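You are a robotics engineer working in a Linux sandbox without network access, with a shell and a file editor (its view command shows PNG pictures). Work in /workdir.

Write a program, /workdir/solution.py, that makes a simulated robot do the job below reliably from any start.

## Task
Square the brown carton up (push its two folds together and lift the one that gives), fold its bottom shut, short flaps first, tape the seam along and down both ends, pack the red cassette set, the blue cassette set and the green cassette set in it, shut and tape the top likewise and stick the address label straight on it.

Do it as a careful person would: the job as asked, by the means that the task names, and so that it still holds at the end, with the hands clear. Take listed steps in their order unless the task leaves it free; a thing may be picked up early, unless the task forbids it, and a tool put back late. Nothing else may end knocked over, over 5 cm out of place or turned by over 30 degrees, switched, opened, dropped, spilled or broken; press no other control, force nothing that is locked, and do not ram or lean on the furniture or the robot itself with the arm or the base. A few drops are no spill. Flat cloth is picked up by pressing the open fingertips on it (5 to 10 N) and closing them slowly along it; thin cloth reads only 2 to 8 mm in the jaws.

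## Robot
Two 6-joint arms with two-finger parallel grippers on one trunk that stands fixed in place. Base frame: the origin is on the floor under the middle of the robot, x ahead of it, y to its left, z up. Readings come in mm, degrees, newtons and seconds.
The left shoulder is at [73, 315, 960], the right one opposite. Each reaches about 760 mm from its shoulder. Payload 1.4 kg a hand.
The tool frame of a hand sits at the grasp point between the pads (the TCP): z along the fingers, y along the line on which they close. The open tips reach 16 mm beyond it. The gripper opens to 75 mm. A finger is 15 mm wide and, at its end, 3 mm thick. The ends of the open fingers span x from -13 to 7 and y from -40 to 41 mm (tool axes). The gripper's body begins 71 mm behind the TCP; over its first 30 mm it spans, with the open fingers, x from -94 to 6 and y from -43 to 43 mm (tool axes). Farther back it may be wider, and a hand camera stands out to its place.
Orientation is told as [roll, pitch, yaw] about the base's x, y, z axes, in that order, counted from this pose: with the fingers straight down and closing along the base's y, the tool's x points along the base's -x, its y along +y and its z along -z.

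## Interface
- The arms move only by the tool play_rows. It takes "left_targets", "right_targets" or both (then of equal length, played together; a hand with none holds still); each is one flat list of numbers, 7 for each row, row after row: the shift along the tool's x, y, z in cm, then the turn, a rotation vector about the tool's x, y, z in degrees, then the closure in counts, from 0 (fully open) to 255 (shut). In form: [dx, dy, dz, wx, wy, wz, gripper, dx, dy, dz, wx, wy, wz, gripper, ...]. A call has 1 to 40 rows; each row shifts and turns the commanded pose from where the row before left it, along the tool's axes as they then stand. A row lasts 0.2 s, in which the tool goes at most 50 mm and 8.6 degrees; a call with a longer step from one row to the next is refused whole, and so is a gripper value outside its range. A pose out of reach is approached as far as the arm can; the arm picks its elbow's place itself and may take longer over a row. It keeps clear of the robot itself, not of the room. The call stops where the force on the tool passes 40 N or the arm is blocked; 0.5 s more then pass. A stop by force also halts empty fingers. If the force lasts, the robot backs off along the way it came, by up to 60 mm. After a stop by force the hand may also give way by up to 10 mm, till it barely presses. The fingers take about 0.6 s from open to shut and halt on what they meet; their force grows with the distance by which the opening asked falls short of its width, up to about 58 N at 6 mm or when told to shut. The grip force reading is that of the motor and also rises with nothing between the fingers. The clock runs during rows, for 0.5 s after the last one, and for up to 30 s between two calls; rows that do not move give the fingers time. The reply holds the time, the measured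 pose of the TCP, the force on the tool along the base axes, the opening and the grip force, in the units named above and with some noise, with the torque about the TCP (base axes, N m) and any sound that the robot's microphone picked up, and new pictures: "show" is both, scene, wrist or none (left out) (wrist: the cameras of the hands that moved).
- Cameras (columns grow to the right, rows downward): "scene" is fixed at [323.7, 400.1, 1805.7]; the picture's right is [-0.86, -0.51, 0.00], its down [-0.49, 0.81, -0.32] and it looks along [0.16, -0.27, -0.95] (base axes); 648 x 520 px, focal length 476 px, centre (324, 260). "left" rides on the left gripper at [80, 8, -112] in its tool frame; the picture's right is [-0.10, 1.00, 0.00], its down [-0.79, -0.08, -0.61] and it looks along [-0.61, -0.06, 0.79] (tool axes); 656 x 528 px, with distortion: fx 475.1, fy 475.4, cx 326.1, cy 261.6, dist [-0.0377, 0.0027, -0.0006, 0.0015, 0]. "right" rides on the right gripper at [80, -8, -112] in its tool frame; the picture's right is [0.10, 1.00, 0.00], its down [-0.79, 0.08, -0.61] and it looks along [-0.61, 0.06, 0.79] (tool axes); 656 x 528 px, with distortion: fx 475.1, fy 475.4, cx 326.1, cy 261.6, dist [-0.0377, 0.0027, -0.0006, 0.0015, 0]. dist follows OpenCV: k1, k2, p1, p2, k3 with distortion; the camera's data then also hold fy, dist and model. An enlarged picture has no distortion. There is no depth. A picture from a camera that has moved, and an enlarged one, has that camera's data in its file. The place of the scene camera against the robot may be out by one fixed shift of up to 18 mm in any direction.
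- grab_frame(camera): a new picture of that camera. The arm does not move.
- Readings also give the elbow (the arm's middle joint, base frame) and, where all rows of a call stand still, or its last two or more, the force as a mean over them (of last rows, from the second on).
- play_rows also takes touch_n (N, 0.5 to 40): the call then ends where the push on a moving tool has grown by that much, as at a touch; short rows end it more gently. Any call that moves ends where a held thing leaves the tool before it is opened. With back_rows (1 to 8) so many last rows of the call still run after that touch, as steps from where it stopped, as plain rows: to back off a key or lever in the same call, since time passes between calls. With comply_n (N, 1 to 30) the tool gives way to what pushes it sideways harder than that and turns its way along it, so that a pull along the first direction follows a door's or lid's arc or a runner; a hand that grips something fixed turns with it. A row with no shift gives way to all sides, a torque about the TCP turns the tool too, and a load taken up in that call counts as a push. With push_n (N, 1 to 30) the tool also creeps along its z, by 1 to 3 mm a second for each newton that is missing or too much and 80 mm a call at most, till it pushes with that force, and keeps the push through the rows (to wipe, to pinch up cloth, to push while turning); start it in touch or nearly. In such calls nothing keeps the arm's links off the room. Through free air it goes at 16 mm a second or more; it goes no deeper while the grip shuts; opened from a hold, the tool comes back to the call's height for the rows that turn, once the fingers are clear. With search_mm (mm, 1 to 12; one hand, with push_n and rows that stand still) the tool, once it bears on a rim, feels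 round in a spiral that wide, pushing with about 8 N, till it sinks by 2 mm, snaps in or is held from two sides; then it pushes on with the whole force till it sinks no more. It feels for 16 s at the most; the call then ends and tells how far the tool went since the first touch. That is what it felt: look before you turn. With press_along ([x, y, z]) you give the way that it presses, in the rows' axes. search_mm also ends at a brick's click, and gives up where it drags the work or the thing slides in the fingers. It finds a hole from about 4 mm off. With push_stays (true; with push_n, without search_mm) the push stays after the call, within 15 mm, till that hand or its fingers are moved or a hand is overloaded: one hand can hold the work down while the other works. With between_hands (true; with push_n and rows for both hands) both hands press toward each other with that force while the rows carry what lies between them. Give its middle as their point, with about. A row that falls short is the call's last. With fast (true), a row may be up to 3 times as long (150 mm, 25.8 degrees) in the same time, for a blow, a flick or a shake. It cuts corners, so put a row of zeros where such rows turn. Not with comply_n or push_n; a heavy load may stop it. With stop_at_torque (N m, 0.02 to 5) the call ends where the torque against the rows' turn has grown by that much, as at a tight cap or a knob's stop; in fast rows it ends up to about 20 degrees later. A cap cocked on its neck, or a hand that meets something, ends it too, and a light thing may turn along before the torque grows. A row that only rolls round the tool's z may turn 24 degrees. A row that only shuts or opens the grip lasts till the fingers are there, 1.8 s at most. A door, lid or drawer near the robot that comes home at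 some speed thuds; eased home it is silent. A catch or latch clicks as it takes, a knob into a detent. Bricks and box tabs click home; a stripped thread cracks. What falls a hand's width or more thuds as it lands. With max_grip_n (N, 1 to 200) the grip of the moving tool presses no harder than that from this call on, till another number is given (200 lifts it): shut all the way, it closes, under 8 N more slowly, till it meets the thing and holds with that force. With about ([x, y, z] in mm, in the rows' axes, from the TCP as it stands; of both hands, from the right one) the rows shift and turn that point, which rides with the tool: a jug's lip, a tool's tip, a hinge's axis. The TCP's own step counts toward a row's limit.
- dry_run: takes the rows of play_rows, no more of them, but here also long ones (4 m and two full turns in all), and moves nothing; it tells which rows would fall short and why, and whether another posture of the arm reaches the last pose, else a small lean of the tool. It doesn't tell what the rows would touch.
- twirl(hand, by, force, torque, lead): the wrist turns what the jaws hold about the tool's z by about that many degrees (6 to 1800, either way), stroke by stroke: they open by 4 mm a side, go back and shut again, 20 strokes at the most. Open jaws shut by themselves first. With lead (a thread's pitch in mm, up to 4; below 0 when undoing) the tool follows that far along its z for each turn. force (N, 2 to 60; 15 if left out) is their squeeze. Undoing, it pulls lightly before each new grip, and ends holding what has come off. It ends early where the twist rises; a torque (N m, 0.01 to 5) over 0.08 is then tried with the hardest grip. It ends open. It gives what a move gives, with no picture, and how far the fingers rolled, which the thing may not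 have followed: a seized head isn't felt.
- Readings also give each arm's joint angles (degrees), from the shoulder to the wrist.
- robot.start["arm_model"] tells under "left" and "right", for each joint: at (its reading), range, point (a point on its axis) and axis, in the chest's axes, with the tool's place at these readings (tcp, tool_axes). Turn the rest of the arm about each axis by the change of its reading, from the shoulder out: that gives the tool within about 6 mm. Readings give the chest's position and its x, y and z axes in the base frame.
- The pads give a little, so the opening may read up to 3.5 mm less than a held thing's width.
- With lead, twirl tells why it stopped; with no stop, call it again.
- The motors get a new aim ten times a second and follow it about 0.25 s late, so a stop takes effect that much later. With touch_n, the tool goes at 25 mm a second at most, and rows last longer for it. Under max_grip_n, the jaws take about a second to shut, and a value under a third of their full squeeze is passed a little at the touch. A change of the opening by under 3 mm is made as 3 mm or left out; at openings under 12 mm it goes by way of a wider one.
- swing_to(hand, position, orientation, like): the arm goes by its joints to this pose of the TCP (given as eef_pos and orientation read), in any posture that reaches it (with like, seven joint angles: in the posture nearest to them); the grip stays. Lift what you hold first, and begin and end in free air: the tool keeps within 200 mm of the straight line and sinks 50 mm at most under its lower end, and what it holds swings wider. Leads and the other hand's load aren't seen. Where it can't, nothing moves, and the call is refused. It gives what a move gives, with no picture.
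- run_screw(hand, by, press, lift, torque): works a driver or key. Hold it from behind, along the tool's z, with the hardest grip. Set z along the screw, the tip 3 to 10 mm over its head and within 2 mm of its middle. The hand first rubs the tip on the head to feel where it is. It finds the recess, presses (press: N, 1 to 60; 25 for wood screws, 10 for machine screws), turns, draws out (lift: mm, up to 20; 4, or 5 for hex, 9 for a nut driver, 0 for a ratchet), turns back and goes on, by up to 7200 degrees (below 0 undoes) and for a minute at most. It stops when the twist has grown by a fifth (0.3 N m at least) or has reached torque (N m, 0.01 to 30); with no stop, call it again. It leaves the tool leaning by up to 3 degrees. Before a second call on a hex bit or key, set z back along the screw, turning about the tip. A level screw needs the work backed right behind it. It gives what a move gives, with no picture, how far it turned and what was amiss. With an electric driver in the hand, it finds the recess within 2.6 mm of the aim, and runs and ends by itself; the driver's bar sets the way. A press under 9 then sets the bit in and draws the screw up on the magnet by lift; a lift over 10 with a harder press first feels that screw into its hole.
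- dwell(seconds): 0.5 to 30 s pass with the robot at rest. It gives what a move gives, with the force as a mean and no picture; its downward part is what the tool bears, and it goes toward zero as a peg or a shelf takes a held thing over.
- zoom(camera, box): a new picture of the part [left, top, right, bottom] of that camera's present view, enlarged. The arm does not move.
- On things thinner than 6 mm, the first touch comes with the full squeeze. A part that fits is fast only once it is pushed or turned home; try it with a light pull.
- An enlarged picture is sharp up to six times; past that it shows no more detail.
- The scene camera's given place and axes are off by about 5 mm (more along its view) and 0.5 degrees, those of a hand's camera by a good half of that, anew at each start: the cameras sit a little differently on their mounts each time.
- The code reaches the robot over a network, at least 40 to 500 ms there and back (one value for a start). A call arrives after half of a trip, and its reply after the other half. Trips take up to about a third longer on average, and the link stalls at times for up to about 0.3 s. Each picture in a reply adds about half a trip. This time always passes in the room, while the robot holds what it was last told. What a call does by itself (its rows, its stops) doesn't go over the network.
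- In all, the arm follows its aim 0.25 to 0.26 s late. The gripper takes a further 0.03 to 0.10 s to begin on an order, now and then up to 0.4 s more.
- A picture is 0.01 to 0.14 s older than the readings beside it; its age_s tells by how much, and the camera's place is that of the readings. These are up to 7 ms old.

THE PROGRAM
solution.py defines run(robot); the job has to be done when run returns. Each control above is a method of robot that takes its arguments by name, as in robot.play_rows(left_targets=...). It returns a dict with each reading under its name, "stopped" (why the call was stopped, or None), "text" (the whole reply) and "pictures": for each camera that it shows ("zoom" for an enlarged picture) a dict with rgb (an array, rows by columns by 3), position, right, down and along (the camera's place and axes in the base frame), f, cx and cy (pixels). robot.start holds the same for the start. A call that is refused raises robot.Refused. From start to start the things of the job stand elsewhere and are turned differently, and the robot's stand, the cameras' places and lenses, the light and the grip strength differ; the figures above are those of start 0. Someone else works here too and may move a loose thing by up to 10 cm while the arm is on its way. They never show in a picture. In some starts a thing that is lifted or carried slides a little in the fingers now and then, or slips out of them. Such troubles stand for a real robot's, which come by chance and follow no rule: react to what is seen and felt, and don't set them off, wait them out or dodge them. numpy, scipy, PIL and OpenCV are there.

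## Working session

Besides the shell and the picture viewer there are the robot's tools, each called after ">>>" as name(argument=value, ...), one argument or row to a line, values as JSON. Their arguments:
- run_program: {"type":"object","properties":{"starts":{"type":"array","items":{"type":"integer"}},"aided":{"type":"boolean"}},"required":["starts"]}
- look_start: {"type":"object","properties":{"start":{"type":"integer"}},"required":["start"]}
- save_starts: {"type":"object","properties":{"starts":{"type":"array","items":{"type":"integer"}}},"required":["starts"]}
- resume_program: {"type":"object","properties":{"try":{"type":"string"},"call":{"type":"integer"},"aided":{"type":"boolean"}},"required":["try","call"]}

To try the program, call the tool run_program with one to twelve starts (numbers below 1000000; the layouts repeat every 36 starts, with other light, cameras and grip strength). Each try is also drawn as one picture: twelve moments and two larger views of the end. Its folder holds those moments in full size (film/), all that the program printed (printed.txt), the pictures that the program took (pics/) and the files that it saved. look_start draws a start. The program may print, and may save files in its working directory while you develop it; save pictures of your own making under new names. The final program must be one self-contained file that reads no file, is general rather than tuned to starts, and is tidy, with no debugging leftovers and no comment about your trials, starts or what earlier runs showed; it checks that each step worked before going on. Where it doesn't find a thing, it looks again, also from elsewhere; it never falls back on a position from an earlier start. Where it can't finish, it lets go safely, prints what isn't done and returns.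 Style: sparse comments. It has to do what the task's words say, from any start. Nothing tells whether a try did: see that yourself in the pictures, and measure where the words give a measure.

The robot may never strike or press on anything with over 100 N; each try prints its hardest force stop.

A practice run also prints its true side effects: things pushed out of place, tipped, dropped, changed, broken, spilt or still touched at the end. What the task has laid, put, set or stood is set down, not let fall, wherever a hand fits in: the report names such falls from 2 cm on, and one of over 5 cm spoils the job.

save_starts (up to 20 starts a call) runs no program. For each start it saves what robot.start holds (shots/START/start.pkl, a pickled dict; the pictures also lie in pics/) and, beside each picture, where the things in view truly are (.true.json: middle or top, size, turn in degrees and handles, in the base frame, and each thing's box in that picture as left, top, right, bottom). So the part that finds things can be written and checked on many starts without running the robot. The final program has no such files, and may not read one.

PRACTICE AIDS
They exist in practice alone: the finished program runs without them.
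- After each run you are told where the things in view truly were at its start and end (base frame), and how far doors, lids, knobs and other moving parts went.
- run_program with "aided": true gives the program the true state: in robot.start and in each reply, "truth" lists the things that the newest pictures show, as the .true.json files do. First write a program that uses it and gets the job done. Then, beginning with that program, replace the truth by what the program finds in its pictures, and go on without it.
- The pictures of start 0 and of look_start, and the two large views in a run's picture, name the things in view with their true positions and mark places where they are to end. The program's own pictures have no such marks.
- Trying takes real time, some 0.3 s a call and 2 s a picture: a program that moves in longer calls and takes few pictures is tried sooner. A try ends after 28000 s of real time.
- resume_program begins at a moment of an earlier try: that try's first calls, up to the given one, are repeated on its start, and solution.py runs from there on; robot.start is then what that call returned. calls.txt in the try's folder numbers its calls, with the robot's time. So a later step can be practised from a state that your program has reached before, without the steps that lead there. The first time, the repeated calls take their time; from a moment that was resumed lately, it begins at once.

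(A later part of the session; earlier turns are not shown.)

```bash
cd /workdir; cat src/motion.py src/bench.py
```

```text
class Trouble(Exception):
    """A step did not work."""


class Blocked(Trouble):
    """An arm was stopped on its way."""


class Slipped(Trouble):
    """A held thing has left the fingers."""


def glide(a, b, speed=30.0, turn=6.0, about=None, steps=None):
    """Poses along the straight way from pose a to pose b; about is the tool point that goes straight."""
    about = np.zeros(3) if about is None else about
    w = rotvec(a[1].T @ b[1])
    pa, pb = a[0] + a[1] @ about, b[0] + b[1] @ about
    far = max(np.linalg.norm(pb - pa), np.linalg.norm(b[0] - a[0]))
    n = steps or int(max(1, np.ceil(far / speed), np.ceil(np.linalg.norm(w) / turn)))
    path = []
    for t in np.arange(1, n + 1) / n:
        R = a[1] @ from_rotvec(w * t)
        path.append((pa + (pb - pa) * t - R @ about, R))
    return path


def through(stops, speed=30.0, turn=6.0, about=None):
    return [pose for ends in zip(stops, stops[1:]) for pose in glide(*ends, speed, turn, about)]


def holding(pose, grip):
    return pose[0] + pose[1] @ grip[0], pose[1] @ grip[1]


def repeated(Rs, count):
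    return np.repeat(Rs[:, None], count, 1)


def counts(width):
    return int(np.clip(255 * (1 - width / 75), 0, 255))


class Arms:
    """Keeps the commanded poses of both hands and plays paths on them."""

    def __init__(self, robot):
        self.robot = robot
        self.reply = robot.start
        self.trim = {s: np.zeros(6) for s in SIDES}
        self.weight = {s: None for s in SIDES}
        self.aim = {s: self.pose(s) for s in SIDES}
        self.command = {s: self.told(s) for s in SIDES}
        self.closure = {s: 0 if self.opening(s) > 70 else 255 for s in SIDES}
        self.load = {s: None for s in SIDES}
        self.random = np.random.default_rng(0)
        self.heard = []

    def resume(self):
        """Takes the hands' aims from where they are."""
        self.aim = {s: self.pose(s) for s in SIDES}

    def told(self, side):
        return np.array(self.reply[side + '_eef_pos']), from_rpy(self.reply[side + '_orientation'])

    def joints(self, side):
        """The true angles of the joints."""
        q = read_joints(side, *self.told(side)) + ZERO[side]
        return q + droop(side, q, self.weight[side])

    def pose(self, side):
        return forward(side, self.joints(side))[:2]

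    def opening(self, side):
        return self.reply[side + '_opening']

    def force(self, side):
        return np.array(self.reply.get(side + '_mean force', self.reply[side + '_wrist_force']))

    def borne(self, side, p, R, *closure):
        """The pose to ask for so that the hand with its load comes to (p, R)."""
        q = inverse(side, p, R)[0]
        sag = 0 if self.weight[side] is None else yielding(side, q, *self.weight[side])
        return *read_pose(side, q - droop(side, q, self.weight[side]) - ZERO[side] + sag + self.trim[side]), *closure

    def rows(self, side, path):
        p0, R0 = self.command[side]
        rows = []
        for p, R, *closure in path:
            if closure:
                self.closure[side] = closure[0]
            rows += [*(R0.T @ (p - p0) / 10), *rotvec(R0.T @ R), self.closure[side]]
            p0, R0 = p, R
        return [float(v) for v in rows]

    def refine(self, paths):
        """Splits the steps that are too long for one row."""
        fine, last = {s: [] for s in paths}, dict(self.command)
        for row in zip(*paths.values()):
            steps = max(len(glide(last[s], pose, 48, 8.3)) for s, pose in zip(paths, row))
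            for s, pose in zip(paths, row):
                fine[s] += glide(last[s], pose, steps=steps)[:-1] + [pose]
                last[s] = pose
        return fine

    def play(self, paths, **options):
        """Plays {side: poses} together; returns why it stopped early, or None."""
        count = max(len(p) for p in paths.values())
        paths = {s: list(p) + [p[-1] if p else self.aim[s]] * (count - len(p)) for s, p in paths.items()}
        fine = self.refine({s: [self.borne(s, *pose) for pose in p] for s, p in paths.items()})
        self.heard = []
        for first in range(0, len(next(iter(fine.values()))), 40):
            part = {s: p[first:first + 40] for s, p in fine.items()}
            targets = {s + '_targets': self.rows(s, p) for s, p in part.items()}
            self.reply = self.robot.play_rows(**targets, **options)
            self.heard += re.findall(r'\w+', ' '.join(re.findall('heard:(.*)', self.reply['text'])))
            short = re.findall(r'short by ([\d.]+) mm and ([\d.]+) degrees', self.reply['text'])
            amiss = 'would meet' in self.reply['text'] or any(float(far) > 6 or float(turn) > 3 for far, turn in short)
            stopped = self.reply['stopped'] or (amiss and 'out of reach')
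            for s, p in part.items():
                self.command[s] = self.told(s) if stopped else p[-1][:2]
                self.aim[s] = self.pose(s) if stopped else paths[s][-1][:2]
            if self.reply['stopped']:
                self.command = {s: self.told(s) for s in SIDES}
            if 'out of reach' in self.reply['text']: note('REACH', self.reply['text'].partition('out of reach')[2][:260].replace('\n', ' '))
            if stopped:
                note('STOP', self.reply['time'], self.reply['stopped'])
                if 'left the tool' in stopped:
                    raise Slipped('a thing keeps slipping out of the fingers')
                return stopped
        return None

    def follow(self, side, path, **options):
        """Plays a path through free air, and makes up for it if the arm then stands off its aim."""
        self.trim[side] = np.zeros(6)
        stopped = self.play({side: path}, **options)
        if not stopped and np.abs(self.posture(side) - self.joints(side)).max() > (1.6 if self.weight[side] is None else 4):
            note('resync', side, self.posture(side) - self.joints(side))
            self.command[side] = self.borne(side, *self.pose(side))
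            stopped = self.play({side: path[-1:] * 2})
        return stopped

    def level(self, side):
        """In free air: trims the joints until they read as they are meant to."""
        for _ in range(2):
            self.trim[side] = self.trim[side] + self.posture(side) - self.joints(side)
            self.play({side: [self.aim[side]] * 2})

    def move(self, side, p, R=None, speed=30.0, turn=6.0, about=None, rest=0, **options):
        goal = (np.array(p, float), self.aim[side][1] if R is None else R)
        return self.play({side: glide(self.aim[side], goal, speed, turn, about) + [goal] * rest}, **options)

    def shift(self, side, d, **options):
        return self.move(side, self.aim[side][0] + d, **options)

    def grip(self, side, width, **options):
        self.closure[side] = counts(width)
        self.play({side: [self.aim[side]]}, **options)
        return self.opening(side)

    def hold(self, side, balls, weight=0.0, at=None):
        """Notes what the hand carries: balls round it, and its weight and where that acts, in the tool's axes."""
        self.load[side], self.weight[side] = balls, (Z * weight, at) if weight else None

    def posture(self, side):
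        return inverse(side, *self.aim[side])[0]

    def width(self, side):
        return max(self.opening(side), 75 * (1 - self.closure[side] / 255))

    def balls(self, side):
        return arm_balls(side, self.posture(side), self.width(side), self.load[side])

    def clearance(self, side, q, blocks, other=True):
        balls = arm_balls(side, q, self.width(side), self.load[side])
        clear = np.minimum(gap(balls, blocks), gap(balls[..., 4:, :], ROBOT_BODY))
        return np.minimum(clear, gap_between(balls, self.balls(OTHER[side]))) if other else clear

    def route(self, side, goal, blocks, margin=25.0):
        """Postures from here to the goal between which the joints can turn evenly without a knock."""
        start = self.posture(side)
        ends = np.clip(self.clearance(side, np.array([start, goal]), blocks) - 3, -50, margin)
        tcp = forward(side, np.array([start, goal]))[0]

        def free(a, b):
            q = np.linspace(a, b, int(np.abs(a - b).max() / 2.5) + 2)
            p = forward(side, q)[0]
            need = np.minimum(margin, (ends + 0.2 * norm(p[:, None] - tcp)).min(-1))
            return (self.clearance(side, q, blocks) >= need).all()

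        if free(start, goal):
            return [start, goal]
        trees = [[start]], [[goal]]
        for pose, tree in zip((self.aim[side], forward(side, goal)), trees):
            for d in (Z * 60, Z * 150, pose[1][:, 2] * -80, pose[1][:, 2] * -80 + Z * 80):
                q, room = inverse(side, pose[0] + d, pose[1])
                if room > 1 and free(tree[0][0], q):
                    tree.append([tree[0][0], q])
        pairs = sorted(itertools.product(*trees), key=lambda t: len(t[0]) + len(t[1]))
        for a, b in pairs:
            if free(a[-1], b[-1]):
                return a + b[::-1]
        for attempt in range(400):
            q = (start + goal) / 2 + vec(0, -20, -10, 0, 0, 0) + self.random.normal(0, 12 + attempt / 10, 6)
            q = np.clip(q, LIMITS[:, 0] + 8, LIMITS[:, 1] - 8)
            q[2] = max(q[2], 35)
            if self.clearance(side, q, blocks) < margin or norm(inverse(side, *forward(side, q)[:2])[0] - q) > 1:
                continue
            reached = []
            for tree in trees:
                branch = next((b for b in tree[:12] if free(b[-1], q)), None)
                if branch is not None:
                    reached.append(branch)
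                    tree.append(branch + [q])
            if len(reached) == 2:
                return reached[0] + [q] + reached[1][::-1]
        raise Trouble(f'no free way for the {side} arm')

    def travel_path(self, side, p, R, blocks, speed=42.0, turn=7.5, margin=25.0):
        goal, room = inverse(side, np.array(p, float), R)
        if room < 0 or self.clearance(side, goal, blocks) < -3:
            raise Trouble(f'the {side} arm cannot get to its place')
        stops = self.route(side, goal, blocks, margin)
        q = np.concatenate([np.linspace(a, b, 60) for a, b in zip(stops, stops[1:])])
        ps, Rs, _ = forward(side, q)
        cost = np.maximum.reduce([norm(np.diff(ps, axis=0)) / speed, np.abs(np.diff(q, axis=0)).max(-1) / 12,
                                  norm(rotvec(np.swapaxes(Rs[:-1], 1, 2) @ Rs[1:])) / turn])
        cost = np.concatenate([[0], np.cumsum(cost + 1e-6)])
        at = np.linspace(0, cost[-1], int(cost[-1]) + 2)[1:]
        at = np.insert(at, -1, at[-1] - 0.3 * at[0])
        return list(zip(*forward(side, np.column_stack([np.interp(at, cost, j) for j in q.T]))[:2]))

    def travel(self, side, p, R, blocks, speed=42.0, turn=7.5, margin=25.0, **options):
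        return self.follow(side, self.travel_path(side, p, R, blocks, speed, turn, margin), **options)

    def reach(self, side, p, R, blocks):
        """Travels to a pose, with the other arm parked if it is in the way."""
        try:
            path = self.travel_path(side, p, R, blocks)
        except Trouble:
            self.park(OTHER[side], blocks)
            path = self.travel_path(side, p, R, blocks)
        return self.follow(side, path)

    def score(self, side, p, R, width, blocks, touched=(), other=True, load=None):
        """How good paths (last but one axis of p) are: joint room and clearance, capped where ample."""
        q, room = inverse(side, p, R)
        score = np.minimum(room.min(-1), 15) - 30 * (np.abs(np.diff(q, axis=-2)) > 120).any((-1, -2))
        for part in np.array_split(np.flatnonzero(score > 0), 1 + room.size // 400):
            balls = arm_balls(side, q[part], width, load)
            clear = np.minimum(gap(balls, blocks), gap(balls[..., 4:, :], ROBOT_BODY))
            clear = np.minimum(clear, gap(arm_balls(side, q[part], width, tips=False), touched) + 6)
            if other:
                clear = np.minimum(clear, gap_between(balls, self.balls(OTHER[side])) - 4)
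            score[part] = np.minimum(score[part], clear.min(-1) * 0.75)
        return score

    def pair(self, plans, widths=(0, 0), count=30):
        """Of each hand's (scores, positions, axes), the best two paths on which the arms stay apart, and their score."""
        tops = [np.argsort(-plans[s][0])[:count] for s in SIDES]
        moments = np.unique(np.linspace(0, plans['left'][1].shape[1] - 1, 7).astype(int))
        left, right = (arm_balls(s, inverse(s, *(x[top][:, moments] for x in plans[s][1:]))[0], width)
                       for s, top, width in zip(SIDES, tops, widths))
        apart = np.array([gap_between(balls, right).min(-1) for balls in left])
        scores = [plans[s][0][top] for s, top in zip(SIDES, tops)]
        total = np.minimum(np.minimum.outer(*scores), (apart - 6) / 2)
        best = np.unravel_index(np.argmax(total + 0.05 * np.add.outer(*scores)), total.shape)
        return total[best], {s: (plans[s][1][top[i]], plans[s][2][top[i]]) for s, top, i in zip(SIDES, tops, best)}

    def lag(self, side, at=TIP):
        (p, R), (aim, axes) = self.pose(side), self.aim[side]
        return aim + axes @ at - p - R @ at

    def feel(self, side, way, far, step=5.0, at=TIP):
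        """Creeps along way until the tool's point at stays behind; returns where that point is, or None."""
        free = self.lag(side, at) @ way
        for _ in range(int(np.ceil(far / step))):
            self.shift(side, way * step, speed=step / 2)
            if self.reply['stopped'] or self.lag(side, at) @ way - free > 2.5:
                p, R = self.pose(side)
                return p + R @ at
        return None

    def park(self, side, blocks):
        self.travel(side, *forward(side, vec(-40, -5, 88, 75, 90, 0))[:2], blocks)

    def point(self, side, at=TIP):
        p, R = self.pose(side)
        return p + R @ at

    def settle(self, side, goal, at=TIP, within=0.8, mask=1.0):
        """Corrects the command until the tool's point at reads as goal."""
        for _ in range(4):
            miss = (goal - self.point(side, at)) * mask
            if norm(miss) < within:
                break
            self.shift(side, miss * min(1.0, 8 / norm(miss)), speed=4)

    def travel_both(self, goals, blocks):
        """Brings both hands to their goals, one after the other, in an order that leaves room."""
        for first in (*SIDES, None):
            if first is None:
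                first = 'left'
                self.park('right', blocks)
            home = self.aim[first]
            try:
                path = self.travel_path(first, *goals[first], blocks)
                self.aim[first] = goals[first]
                self.travel_path(OTHER[first], *goals[OTHER[first]], blocks)
            except Trouble:
                continue
            finally:
                self.aim[first] = home
            self.follow(first, path)
            return self.travel(OTHER[first], *goals[OTHER[first]], blocks)
        raise Trouble('the arms cannot both get to their places')
ORDER = ('red', 'blue', 'green')
SIGHTS = ((0, 50, 430), (25, 68, 520), (-25, 38, 480), (0, 78, 600))


class Bench:
    """The robot and what it knows of the things on the table."""

    def __init__(self, robot):
        self.a = Arms(robot)
        self.e = Eyes(self.a)
        self.things, self.packed = {}, []
        self.table = self.box = self.gun = self.label = self.spot = None

    def blocks(self, *without):
        return [TABLE_TOP] + [block for name, block in self.things.items() if name not in without]

    def solids(self, *without):
        """What may stand between a camera and a thing."""
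        return [Block(b.middle, b.axes, b.size * 0.85) for b in self.blocks(*without)[1:]]

    def set_box(self, box):
        self.box, self.things['carton'] = box, box.body()

    def set_gun(self, pose):
        self.gun, self.things['gun'] = pose, Block((*pose[:2], TABLE + 29), pose[2], (310, 128, 58))

    def set_label(self, pose):
        middle = vec(*pose[:2], TABLE + 38) + 14 * heading(pose[2] + 90)
        self.label, self.things['feeder'] = pose, Block(middle, pose[2], (122, 144, 76))

    def views(self, target, sides=SIDES, sight=SIGHTS[0], size=420.0):
        turn, dip, distance = sight
        for side in sides:
            self.e.aim(side, target, self.blocks(), bearing(target - FOOT[side]) + (10 + turn) * SIGN[side], dip, distance)
        return [self.e.hand(side) for side in sides] + [self.e.scene(target, size)]

    def search(self, name, find, target, sides=SIDES):
        """Looks toward the target from one place after another until find makes the thing out."""
        for turn, sight in enumerate(SIGHTS):
            found = find(self.views(target, sides, sight, 420 + 150 * turn))
            if found is not None:
                return found
        raise Trouble(f'the {name} is not to be seen')

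    def find_box(self, views, guesses, loose):
        """The opened carton, in the likeliest of the guessed states, and how far it seems to stand over the table.

        loose tells how far its place, its turn, its shear and its flaps may be out."""
        others, found = self.solids('carton'), []
        for anywhere, guess in itertools.product((False, True), guesses):
            if found and (found[-1][0] > 0.9 or anywhere and guess is guesses[0] and max(f[0] for f in found) > 0.72):
                break
            for box in elsewhere(views, guess, others) if anywhere else [guess]:
                model = lambda k: box.but(middle=box.middle + k[:3], axes=rot(Z, k[3]) @ box.axes, shear=box.shear + k[4], folds=box.folds + k[5:])
                sigma = np.repeat((loose[0], 3, *loose[1:]), (2, 1, 1, 1, 4))
                k, support, _ = fit(lambda k: model(k).plates(), np.zeros(9), sigma, views, 'card', others, 10)
                found.append((support, model(k * (np.arange(9) != 2)), k[2]))
        support, box, lift = max(found, key=lambda f: f[0])
        note('  lift', lift, [f[0] * 100 for f in found])
        return (box, lift) if support > 0.66 else None

    def see_box(self, loose=(6, 3, 0.5, 3), guesses=()):
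        """Finds the carton again, as it was last or as in one of the guesses."""
        box, lift = self.search('carton', lambda views: self.find_box(views, [self.box, *guesses], loose), self.box.middle)
        self.e.shift(-0.6 * lift * Z, [self.e.whole])
        self.set_box(box)
        spy(self, 'seen')
        return box

    def box_moved(self, sides=SIDES):
        """With hands about to touch the carton: whether it is no longer where it was seen. If so, they back off."""
        a, box = self.a, self.box
        views = [self.e.hand(s) for s in sides] + [self.e.scene(box.middle, 520)]
        model = lambda k: box.but(middle=box.middle + k[:3], axes=rot(Z, k[3]) @ box.axes).plates()
        off, support, length = fit(model, (0, 0, 0, 0), (4, 4, 2, 1.5), views, 'card', self.solids('carton'), 10)
        note('moved?', off, support * 100, length)
        moved = length > 100 and (support < 0.5 or norm(off * (1, 1, 0, 1)) > 8)
        if moved:
            a.play({s: glide(a.aim[s], (a.aim[s][0] + Z * 40, a.aim[s][1])) for s in sides})
        return moved

    def take_stock(self):
        views, marks = self.e.survey()
        self.table, self.things['leaflet'] = find_table(views), find_leaflet(marks)
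        behind, room = self.solids(), Block((600, 0, TABLE), 0, (1200, 2400, 190))

        def found(name, find):
            for x, y in ((350, 300), (350, -300), (550, 450), (550, -450), (450, 0), (450, 0)):
                pose = find()
                if pose is not None:
                    return pose
                side = 'left' if y >= 0 else 'right'
                views.append(self.e.look(side, vec(x, y, TABLE), self.blocks() + [room], 0, 75, 560))
            raise Trouble(f'the {name} is not to be seen')

        flat = found('carton', lambda: find_flat(views, behind))
        self.set_gun(found('tape gun', lambda: find_gun(views, behind)))
        sets = [found(f'{c} cassette set', lambda: find_cassette(views, c, behind, self.blocks())) for c in ORDER]
        self.e.shift(-Z * np.mean([flat[3], np.median(sets, 0)[3] - 1]), views)
        self.set_box(lying(*flat[:3]))
        self.set_label(found('label', lambda: find_label(views, self.table, behind)))
        self.things.update({c: cassette(*pose[:3]) for c, pose in zip(ORDER, sets)})
```

```bash
cd /workdir; cat src/carry.py src/flat.py
```

```text
LEANS = 0, 11, -11, 22, -22


def cassette_grips(shifts, tilts=(0, 7, 14, 25)):
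    """The tool's poses in a cassette set's frame."""
    grips = list(itertools.product(shifts, sorted({*tilts, *(-t for t in tilts)}), (1, -1)))
    return (np.array([vec(shift, 0, 26) for shift, _, _ in grips]),
            np.array([frame(vec(sin(tilt), 0, -cos(tilt)), Y * flip) for _, tilt, flip in grips]))


def leaning(grips, lean):
    """The grips with the fingers leaning across the set, which tilts into line with them as they close."""
    return grips[0] - vec(0, 14 * sin(lean), 17 * abs(sin(lean))), rot(X, lean) @ grips[1]


def from_above(thing, grips, way):
    ps = thing.middle + grips[0] @ thing.axes.T
    return ps[:, None] + way, repeated(thing.axes @ grips[1], len(way))


def putting_scores(a, goal, grips, way, obstacles):
    return a.score('left', *from_above(goal, grips, way), 46, obstacles, other=False)


def taking_scores(b, colour, grips, leans=LEANS):
    way, around = np.outer((0, 30, 70), Z), b.blocks(colour)
    return np.array([b.a.score('left', *from_above(b.things[colour], leaning(grips, lean), way), 56 + abs(lean) / 2, around, other=False)
                     for lean in leans])


def cassette_again(b, colour, views):
    """Where a cassette set stands now, first sought where it stood."""
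    old, others = b.things[colour], b.solids(colour)
    guess = *old.middle[:2], bearing(old.axes[:, 0]), 0
    pose = best_fit(lambda k: [cassette(*k)], [guess], (5, 5, 4, 1), views, colour, others, 6, least=0.65)
    return find_cassette(views, colour, others, [b.things['gun'], b.things['leaflet']]) if pose is None else pose


def pick_cassette(b, colour, goals, way, obstacles, grips):
    """Grips a cassette set so that it can be set down at one of the goals; returns that goal and the grip, or None."""
    a, putting = b.a, np.array([putting_scores(b.a, g, grips, way, obstacles) for g in goals])[:, None]
    awkward = 6 * np.abs(grips[1][:, 0, 2]) + np.abs(grips[0][:, 0]) / 6 + np.abs(LEANS)[:, None] / 2.5
    for _ in range(5):
        thing, scores = b.things[colour], np.minimum(taking_scores(b, colour, grips), putting)
        table = np.minimum(scores, 7) * 3 - awkward - 0.3 * np.arange(len(goals))[:, None, None]
        g, i, k = np.unravel_index(np.argmax(table), table.shape)
        note('pick', colour, g, LEANS[i], grips[0][k], grips[1][k][:, 2], scores[g, i, k], goals[g].middle[:2])
        if scores[g, i, k] < -1:
            return None
        grip, width = (grips[0][k], grips[1][k]), 56 + abs(LEANS[i]) / 2
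        p, R = holding((thing.middle, thing.axes), leaning(grip, LEANS[i]))
        a.closure['left'] = counts(width)
        a.reach('left', p + Z * 70, R, b.blocks())
        pose = cassette_again(b, colour, [b.e.hand('left'), b.e.scene(thing.middle, 380)])
        if pose is None:
            pose = b.search(f'{colour} cassette set', lambda views: cassette_again(b, colour, views), thing.middle, ['left'])
            b.things[colour] = cassette(*pose[:3])
            continue
        now = b.things[colour] = cassette(*pose[:2], bearing(thing.axes[:, 0]) + wrap(pose[2] - bearing(thing.axes[:, 0]), 180))
        if norm(now.middle - thing.middle) > 12 or now.axes[:, 0] @ thing.axes[:, 0] < cos(10):
            continue
        p, R = holding((now.middle, now.axes), leaning(grip, LEANS[i]))
        a.move('left', p + Z * 45, R)
        if not a.move('left', p, speed=12) and 30 < a.grip('left', 0, max_grip_n=14) < 42 + abs(LEANS[i]) / 1.5:
            centres = (np.array(list(itertools.product((-40, 0, 40), (0,), (-18, 18)))) - grip[0]) @ grip[1]
            a.hold('left', np.column_stack([centres, np.full(6, 22)]), 1.7, -grip[0] @ grip[1])
            return goals[g], grip
        a.grip('left', width)
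        a.move('left', p + Z * 70, R)
    raise Trouble(f'the {colour} cassette set could not be gripped')


def move_cassette(b, colour, goals, way, obstacles, grips):
    """Carries a cassette set to one of the goals, to which way leads down; returns False if no grip serves."""
    a = b.a
    for _ in range(4):
        picked = pick_cassette(b, colour, goals, way, obstacles, grips)
        if picked is None:
            return False
        goal, grip = picked
        p, R = holding((goal.middle, goal.axes), grip)
        stops = [(p + offset, R) for offset in way]
        try:
            a.shift('left', Z * 30, speed=10)
            a.travel('left', *stops[0], b.blocks(colour), margin=14)
            a.level('left')
            a.play({'left': through(stops[:-1], 16) + glide(stops[-2], (p - Z * 2, R), 4)})
            note('put', a.lag('left'), a.opening('left'), a.reply['left_grasp_force'])
            b.things[colour] = goal
        except Slipped:
            b.things[colour] = cassette(*a.point('left')[:2], bearing(a.pose('left')[1] @ grip[1][0]))
        a.hold('left', None)
        a.grip('left', 47)
        if b.things[colour] is goal:
            a.play({'left': through(stops[::-1], 22)})
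            return True
        a.move('left', vec(*a.aim['left'][0][:2], stops[0][0][2]), speed=20)
        b.things[colour] = cassette(*b.search(f'{colour} cassette set', lambda v: cassette_again(b, colour, v), b.things[colour].middle, ['left'])[:3])
    raise Trouble(f'the {colour} cassette set keeps slipping')


def parking_places(b, zones):
    """Places outside the zones at which the left hand can set a cassette set down and pick it up again, and their outlines."""
    grid = itertools.product(np.arange(b.table[0] + 32, 660, 20), np.arange(-100, 780, 20), range(0, 180, 30))
    places = [cassette(*pose) for pose in grid]
    outlines, reach = np.array([outline(p) for p in places]), np.array([p.middle - FOOT['left'] for p in places]) * (1, 1, 0)
    radial = np.abs((unit(reach) * [p.axes[:, 0] for p in places]).sum(1))
    free = ((gap(outlines, zones) > 0) & (gap(outlines, b.blocks(*ORDER)[1:]) > 36) & (inside(b.table, outlines, (12, 18)).min(-1) > 0)
            & (norm(reach) > 235) & (norm(reach) < 485 + 55 * radial))
    return [p for p, ok in zip(places, free) if ok], outlines[free]


def clear_away(b, zones, also=()):
    """Sets the cassette sets that stand in the zones down outside them; returns whether any was moved."""
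    waiting = [c for c in ORDER if c in b.things]
    todo = sorted((c for c in waiting if c in also or gap(outline(b.things[c]), zones) < -12), key=lambda c: -b.things[c].middle[1])
    if not todo:
        return False
    b.a.park('right', b.blocks())
    places, outlines = parking_places(b, zones)
    apart = lambda blocks: gap(outlines, blocks) > 27
    for _ in range(7):
        colour, old = todo[0], b.things[todo[0]]
        free = np.flatnonzero(apart([b.things[c] for c in waiting if c != colour]))
        later = apart([b.things[c] for c in waiting if c not in todo]) * (len(todo) > 1)
        cost = [norm(places[i].middle - old.middle) / 400 - 3 * (later & apart([places[i]])).sum() / (later.sum() + 1) for i in free]
        best = free[np.argsort(cost)]
        goals = [turned for i in (*best[:8], *best[8::9][:8]) for turned in either_way(places[i])]
        if goals and move_cassette(b, colour, goals, np.outer((65, 12, 0), Z), b.blocks(colour), cassette_grips((0, -25, 25), (0, 12, 25, 38, 50))):
            todo.pop(0)
        else:
            todo = [c for c in waiting if c not in todo] + todo[1:] + todo[:1]
        if not todo:
            return True
    raise Trouble('there is no room for the cassette sets')


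def either_way(block):
    return [Block(block.middle, rot(Z, turn) @ block.axes, block.size) for turn in (0, 180)]
PARTING, LEDGE = np.arange(2, 28, 2.5), 98.0


def flat_point(pose, along, across, height=0.0):
    """A point by its distance from the flat carton's left fold, from the middle of its walls and from the table."""
    local = np.stack(np.broadcast_arrays(np.subtract(along, 100), across, height), -1)
    return vec(*pose[:2], TABLE) + local @ rot(Z, pose[2]).T


def flat_pose(box):
    return vec(*(box.wall((1, -1))[0][:2]), bearing(box.axes[:, 0]))


def lower_tip(R):
    """The end of the lower finger of an open hand."""
    return vec(0, -40.5 * np.sign(R[2, 1]), 16)


def parting_plan(a, pose, blocks):
    """The left hand on the lowest flap's ledge and the right hand raising the right fold a little: score and paths."""
    yaw, angles = pose[2], PARTING
    tips = flat_point(pose, 200 + 135 * cos(angles) + 4.7 * sin(angles), -15, 135 * sin(angles) - 4.7 * cos(angles))
    azimuth, roll = np.array(list(itertools.product((-30, -15, -45, 0), (70, -90))), float).T
    Rs = repeated(hand(yaw + 180 + azimuth, 45, roll), len(angles))
    ends = np.r_[flat_point(pose, 365, -15, (6, 40)), tips[-1:]] - Rs[:, :3] @ TIP
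    score = a.score('right', ends, Rs[:, :3], 0, blocks[1:], blocks[:1], other=False)
    plans = {'right': (np.minimum(score, 10) - np.abs(azimuth + 30) / 20 - (roll < 0), tips - Rs @ TIP, Rs)}
    Rs = repeated(hands([yaw + 90], (50, 46), [90]), len(angles))
    ps = flat_point(pose, LEDGE, np.linspace(-135, -110, len(angles)), 4) - Rs @ lower_tip(Rs[0, 0])
    plans['left'] = np.minimum(a.score('left', ps, Rs, 75, blocks[1:], blocks[:1], other=False), (10, 9)), ps, Rs
    return a.pair(plans, (75, 0))


def pushing_plan(a, pose, shear, blocks):
    """A fingertip against each fold while the right one rises, till the walls are well past square."""
    u, angles = heading(pose[2]), np.r_[np.linspace(min(shear, 50), 60, 13), np.arange(65, 123, 5)]
    late = np.clip((angles - 60) / 30, 0, 1)
    radius = 140 - 15 * late
    tips = {'left': flat_point(pose, np.full(len(angles), -6), 0, 4),
            'right': flat_point(pose, 208 + radius * cos(angles), 0, radius * sin(angles) + np.maximum(14 * late - 10, 6 - radius * sin(angles)))}
    leans = {'left': np.interp(angles, (45, 120), (18, 58)), 'right': np.interp(angles, (75, 120), (0, -25))}
    tilt, roll = np.array(list(itertools.product((0, -10, -20, -30, -40, 10), (90, -90))), float).T[..., None]
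    plans = {}
    for side in SIDES:
        Rs = rot(u, -tilt * (side == 'right') * np.interp(angles, (10, 80), (0.6, 1))) @ hand(pose[2], leans[side], roll)
        ps = tips[side] - Rs @ TIP
        plans[side] = a.score(side, ps[:, ::4], Rs[:, ::4], 0, blocks[1:], blocks[:1], other=False) - np.abs(tilt[:, 0]) / 10, ps, Rs
    return *a.pair(plans), angles


def swept(pose):
    """The room that the flat carton takes at a pose and while it is opened there."""
    return [Block(flat_point(pose, along, across, 40), pose[2], (*size, 80))
            for along, across, size in ((130, 0, (430, 250)), (115, -160, (200, 120)), (-100, 0, (200, 240)))]


def opening_place(b):
    """The pose at which the flat carton is best opened and stood up."""
    now, fixed = flat_pose(b.box), b.blocks('carton', *ORDER)
    poses = [now] + [vec(x, y, yaw) for x in range(420, 541, 30) for y in range(-90, 301, 30) for yaw in (-90, -75, -105, -60, -120)]
    sets = np.array([outline(b.things[c]) for c in ORDER])
    cost = lambda p: (norm(p[:2] - (465, 70)) / 60 + abs(p[2] + 90) / 15 + (p is not now) * (2 + norm(p - now) / 150)
                      + (gap(sets, swept(p)) < 0).sum() * (0.7 + max(0, p[1] + 520 - b.table[1]) / 30))
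    best = -np.inf, now
    for pose in sorted(poses, key=cost):
        margin = 0 if pose is now else 14
        if gap(outline(swept(pose)[0]), fixed[1:]) < margin + 5 or inside(b.table, flat_point(pose, (0, 115, 340), (-100, -145, -100))).min() < margin:
            continue
        score = min(parting_plan(b.a, pose, fixed)[0], pushing_plan(b.a, pose, 12, fixed)[0])
        if score > best[0]:
            score = min(score, standing_plan(b.a, lying(*pose, 65), b.spot, fixed)[0])
            best = max(best, (score, pose), key=lambda option: option[0])
        if score > 5 + margin / 7:
            break
    return best[1]


def slide_track(b, goal, blocks):
    """Poses along which the flat carton can slide to the goal."""
    now, random = flat_pose(b.box), np.random.default_rng(0)
    goal = vec(*goal[:2], now[2] + wrap(goal[2] - now[2]))
    rim = outline(Block((70, 0, TABLE + 10), 0, (340, 240, 0)), 25)[:, :3]

    def clear(poses):
        points = np.pad(poses[:, None, :2], ((0, 0), (0, 0), (0, 1))) + rim @ np.swapaxes(rot(Z, poses[:, 2]), 1, 2)
        return np.minimum(gap(np.pad(points, ((0, 0), (0, 0), (0, 1))), blocks), inside(b.table, points.mean(1), (100, 150)))

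    ends, options = clear(np.array([now, goal])), []
    for attempt in range(300):
        between = now + (goal - now) * random.uniform(0.2, 0.8, 3) + random.normal(0, (40, 70, 8)) if attempt else (now + goal) / 2
        legs = [np.linspace(p, q, int(max(norm(q[:2] - p[:2]) / 12, abs(q[2] - p[2]) / 3)) + 2) for p, q in ((now, between), (between, goal))]
        track = np.concatenate([legs[0], legs[1][1:]])
        need = np.minimum(22, (ends + 1.5 * np.abs(np.arange(len(track))[:, None] - (0, len(track) - 1))).min(1))
        options.append((len(track) + 5 * max(0, (need - clear(track)).max() - 1), attempt, track))
    return min(options)[2]


def slide(b, track):
    """Presses on the flat carton with both hands and moves it along the track."""
    a, plans, turn = b.a, {}, -track[len(track) // 2, 2]
    for side in SIDES:
        Rs = repeated(hands(range(-90, 91, 30), (8, 25, 42), range(-90, 91, 45)), len(track))
        points = [np.clip(170 * heading(turn - 90 * SIGN[side] + d), (-140, -95, 0), (140, 95, 0)) * f for d in (0, -30, 30) for f in (1, 0.7)]
        tips = np.array([[flat_point(pose, 170 + x, y, 11) for pose in track] for x, y, _ in points])
        ps, Rs = (tips[:, None] - Rs @ TIP).reshape(-1, len(track), 3), np.tile(Rs, (len(points), 1, 1, 1))
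        step = -max(1, len(track) // 3)
        score = np.minimum(a.score(side, ps[:, ::step], Rs[:, ::step], 0, b.blocks('carton'), other=False), 7)
        on_table = np.repeat(inside(b.table, tips).min(1) > 20, len(ps) // len(points))
        plans[side] = score - 20 * ~on_table - 4 * Rs[:, 0, 2, 2] + np.repeat(norm(points) / 60, len(ps) // len(points)), ps, Rs
    score, plans = a.pair(plans, count=60)
    note('slide', score, track[0], track[-1])
    a.closure = dict.fromkeys(SIDES, 255)
    height = WIDTH * sin(b.box.shear)
    a.travel_both({s: (ps[0] + Z * (20 + height), Rs[0]) for s, (ps, Rs) in plans.items()}, b.blocks())
    if b.box_moved():
        return
    paths = {}
    for side, (ps, Rs) in plans.items():
        a.shift(side, -Z * (8 + height), speed=15)
        touch = a.feel(side, -Z, 30)
        drop = Z * (touch - ps[0] - Rs[0] @ TIP)[2] if touch is not None else 0
        paths[side] = [braced(side, p + drop, R, -Z * 8) for p, R in zip(ps, Rs)]
        a.move(side, *paths[side][0], speed=5)
    a.play({s: path + [(path[-1][0] + 7 * unit(path[-1][0] - path[-2][0]), path[-1][1])] for s, path in paths.items()})
    a.play({s: glide(a.aim[s], (ps[-1] + Z * 45, Rs[-1]), 12) for s, (ps, Rs) in plans.items()})
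    b.set_box(lying(*track[-1], b.box.shear))


def see_lying(b, *shears):
    """Finds the lying carton again; its walls may stand at any of these angles."""
    pose, others = flat_pose(b.box), b.solids('carton')

    def find(views):
        fitted = lambda guesses: best_fit(lambda k: lying(*k).plates(), guesses, (10, 10, 4, 5), views, 'card', others, 10, least=0.72)
        found, guesses = fitted([(*pose, shear) for shear in shears]), []
        for shear in shears if found is None else ():
            for x, y, yaw in locate([(plan_of(views, 'card', 10 + 70 * sin(shear), others), (200 + 140 * cos(shear), 240))], count=1):
                yaw = pose[2] + wrap(yaw - pose[2], 180)
                guesses.append((*(vec(x, y, 0) - 70 * cos(shear) * heading(yaw))[:2], yaw, shear))
        return fitted(guesses) if guesses else found

    found = b.search('carton', find, b.box.middle)
    b.set_box(lying(*found[:3], max(found[3], 2)))
    spy(b, 'seen')


def bring_carton(b):
    """Clears the cassette sets away and slides the flat carton to where it can be opened."""
    for _ in range(7):
        goal = opening_place(b)
        track = slide_track(b, goal, b.blocks('carton', *ORDER)[1:])
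        zones = swept(goal) + [Block(flat_point(p, 170, 0, 40), p[2], (385, 285, 80)) for p in track[1:]]
        zones += [Block(b.spot.middle, yaw, (430, 178, 400)) for yaw in (0, 45, 90, 135)]
        zones.append(Block((*PACKING_PLACE[:2], TABLE), 0, (270, 360, 400)))
        note('bring', flat_pose(b.box), goal, len(track))
        cleared = clear_away(b, zones)
        if norm(track[-1] - track[0]) > 1:
            slide(b, track[np.abs(track[:, 2] - track[0, 2]) <= 62])
        elif not cleared:
            return
        see_lying(b, b.box.shear, 2)
    raise Trouble('the carton does not get to where it can be opened')


def touch_table(a, side, at=TIP):
    """Lowers a fingertip onto the table; returns the height at which it reads there."""
    a.shift(side, -Z * (a.point(side, at)[2] - TABLE - 15), speed=15)
    touch = a.feel(side, -Z, 32, 4, at)
    if touch is None:
        raise Trouble('the table is not where it was seen')
    a.move(side, touch + Z * 7 - a.aim[side][1] @ at, speed=6)
    return touch[2] - TABLE


def find_ledge(a, pose, R):
    """Slides a left fingertip in over the lowest flap, which stands out a little, and sets it down there."""
    at = lower_tip(R)
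    level, height = touch_table(a, 'left', at), 5.3
    for attempt in range(5):
        for across in (-135, -123, -117, -111 + 2 * attempt):
            tip = flat_point(pose, LEDGE, across, level + height)
            a.move('left', tip - R @ at + a.lag('left', at) * (across > -130), speed=5)
            a.settle('left', tip, at, 0.7, Z)
        tip = a.feel('left', -Z, 15, 3, at)
        landing = 0 if tip is None else tip[2] - TABLE - level
        note('ledge', level, height, landing, (a.point('left', at) - flat_point(pose, LEDGE, 0)) @ rot(Z, pose[2]))
        if 1.5 < landing < 5.5:
            return tip
        height += 1.2 * np.sign(3.5 - landing)
        a.shift('left', -R[:, 2] * 16, speed=6)
    return None


def part_layers(b):
    """Flat, the folds take more push than these arms have: holds the lowest flap down and raises the right fold a little."""
    a, pose = b.a, flat_pose(b.box)
    score, plans = parting_plan(a, pose, b.blocks('carton'))
    lean, (ps, Rs), u = plans['left'][1][0], plans['right'], heading(pose[2])
    note('part', score, Rs[0][:, 2], lean[:, 2])
    a.closure, at = {'left': 0, 'right': 255}, lower_tip(lean)
    a.travel_both({'left': (flat_point(pose, LEDGE, -135, 35) - lean @ at, lean), 'right': (flat_point(pose, 365, -15, 35) - Rs[0] @ TIP, Rs[0])}, b.blocks())
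    if b.box_moved():
        return False
    for side in SIDES:
        a.level(side)
    level, tip = touch_table(a, 'right'), find_ledge(a, pose, lean)
    if tip is not None:
        a.move('left', *braced('left', tip + Z * 2 - lean @ at, lean, -Z * 11, at), speed=3)
        low = flat_point(pose, 352, -15, level + 1)
        a.move('right', low - Rs[0] @ TIP, speed=6)
        a.settle('right', low)
        trim = a.lag('right') + Z * level
        path = [braced('right', p + trim, R, -4 * (u * cos(angle) + Z * sin(angle))) for p, R, angle in zip(ps, Rs, PARTING)]
        a.move('right', *path[0], speed=5)
        note('under', level, (a.point('right') - flat_point(pose, 0, 0)) @ rot(Z, pose[2]), (a.point('left', at) - flat_point(pose, LEDGE, 0)) @ rot(Z, pose[2]))
        a.play({'right': path + path[-1:] * 10})
        spy(b, 'lifted')
        a.play({'right': path[:4:-1] + [(ps[5] + trim + u * 25, Rs[0])]})
        a.move('left', tip + Z * 3 - heading(pose[2] + 90) * 4 - lean @ at, lean, speed=4)
        a.shift('left', Z * 4 - heading(pose[2] + 90) * 14, speed=6)
    a.play({s: glide(a.aim[s], (a.aim[s][0] - a.aim[s][1][:, 2] * 50, a.aim[s][1])) for s in SIDES})
    return tip is not None


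def push_folds(b):
    """Pushes the two folds together and lifts the right one as it gives."""
    a, pose = b.a, flat_pose(b.box)
    score, plans, angles = pushing_plan(a, pose, b.box.shear, b.blocks('carton'))
    note('push', score, [Rs[0][:, 2] for _, Rs in plans.values()])
    inward = {s: heading(pose[2]) * -SIGN[s] for s in SIDES}
    a.closure = dict.fromkeys(SIDES, 255)
    a.travel_both({s: (ps[0] - inward[s] * 22 + Z * 30, Rs[0]) for s, (ps, Rs) in plans.items()}, b.blocks())
    if b.box_moved():
        return False
    a.level('left')
    lift = {'left': Z * (touch_table(a, 'left') - 4), 'right': Z * 3}
    a.play({s: glide(a.aim[s], (ps[0] - inward[s] * 15 + lift[s], Rs[0]), 8) for s, (ps, Rs) in plans.items()})
    pushes = np.minimum(11, 3.6 / sin(np.minimum(angles, 90)))
    paths = {s: [braced(s, p + lift[s], R, inward[s] * f - Z * 2 * (s == 'left')) for p, R, f in zip(ps, Rs, pushes)] for s, (ps, Rs) in plans.items()}
    a.play({s: glide(a.aim[s], path[0], 4) for s, path in paths.items()})
    a.play({s: path[:1] * 2 + path + path[-1:] * 10 for s, path in paths.items()})
    spy(b, 'over')
    ps, Rs = plans['right']
    a.play({'right': list(zip(ps, Rs))[:10:-2] + [(ps[10] + Z * 50 - inward['right'] * 20, Rs[10])]})
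    a.shift('left', Z * 30 - inward['left'] * 30)
    return True


def make_room(b):
    see_lying(b, 2)
    bring_carton(b)


def open_carton(b):
    """Opens the flat carton into a tube that lies on its front wall."""
    parted = False
    for _ in range(9):
        bring_carton(b)
        pose, before = flat_pose(b.box), b.box.shear
        if before < 9 and not parted:
            parted = part_layers(b)
            see_lying(b, 6, 14)
            continue
        if push_folds(b):
            b.things['carton'], parted = Block(flat_point(pose, 130, 0, 75), pose[2], (280, 250, 150)), False
            see_lying(b, 60, 45, 25, before)
        else:
            see_lying(b, before)
        if b.box.shear > 48:
            return
    raise Trouble('the carton does not open')
```

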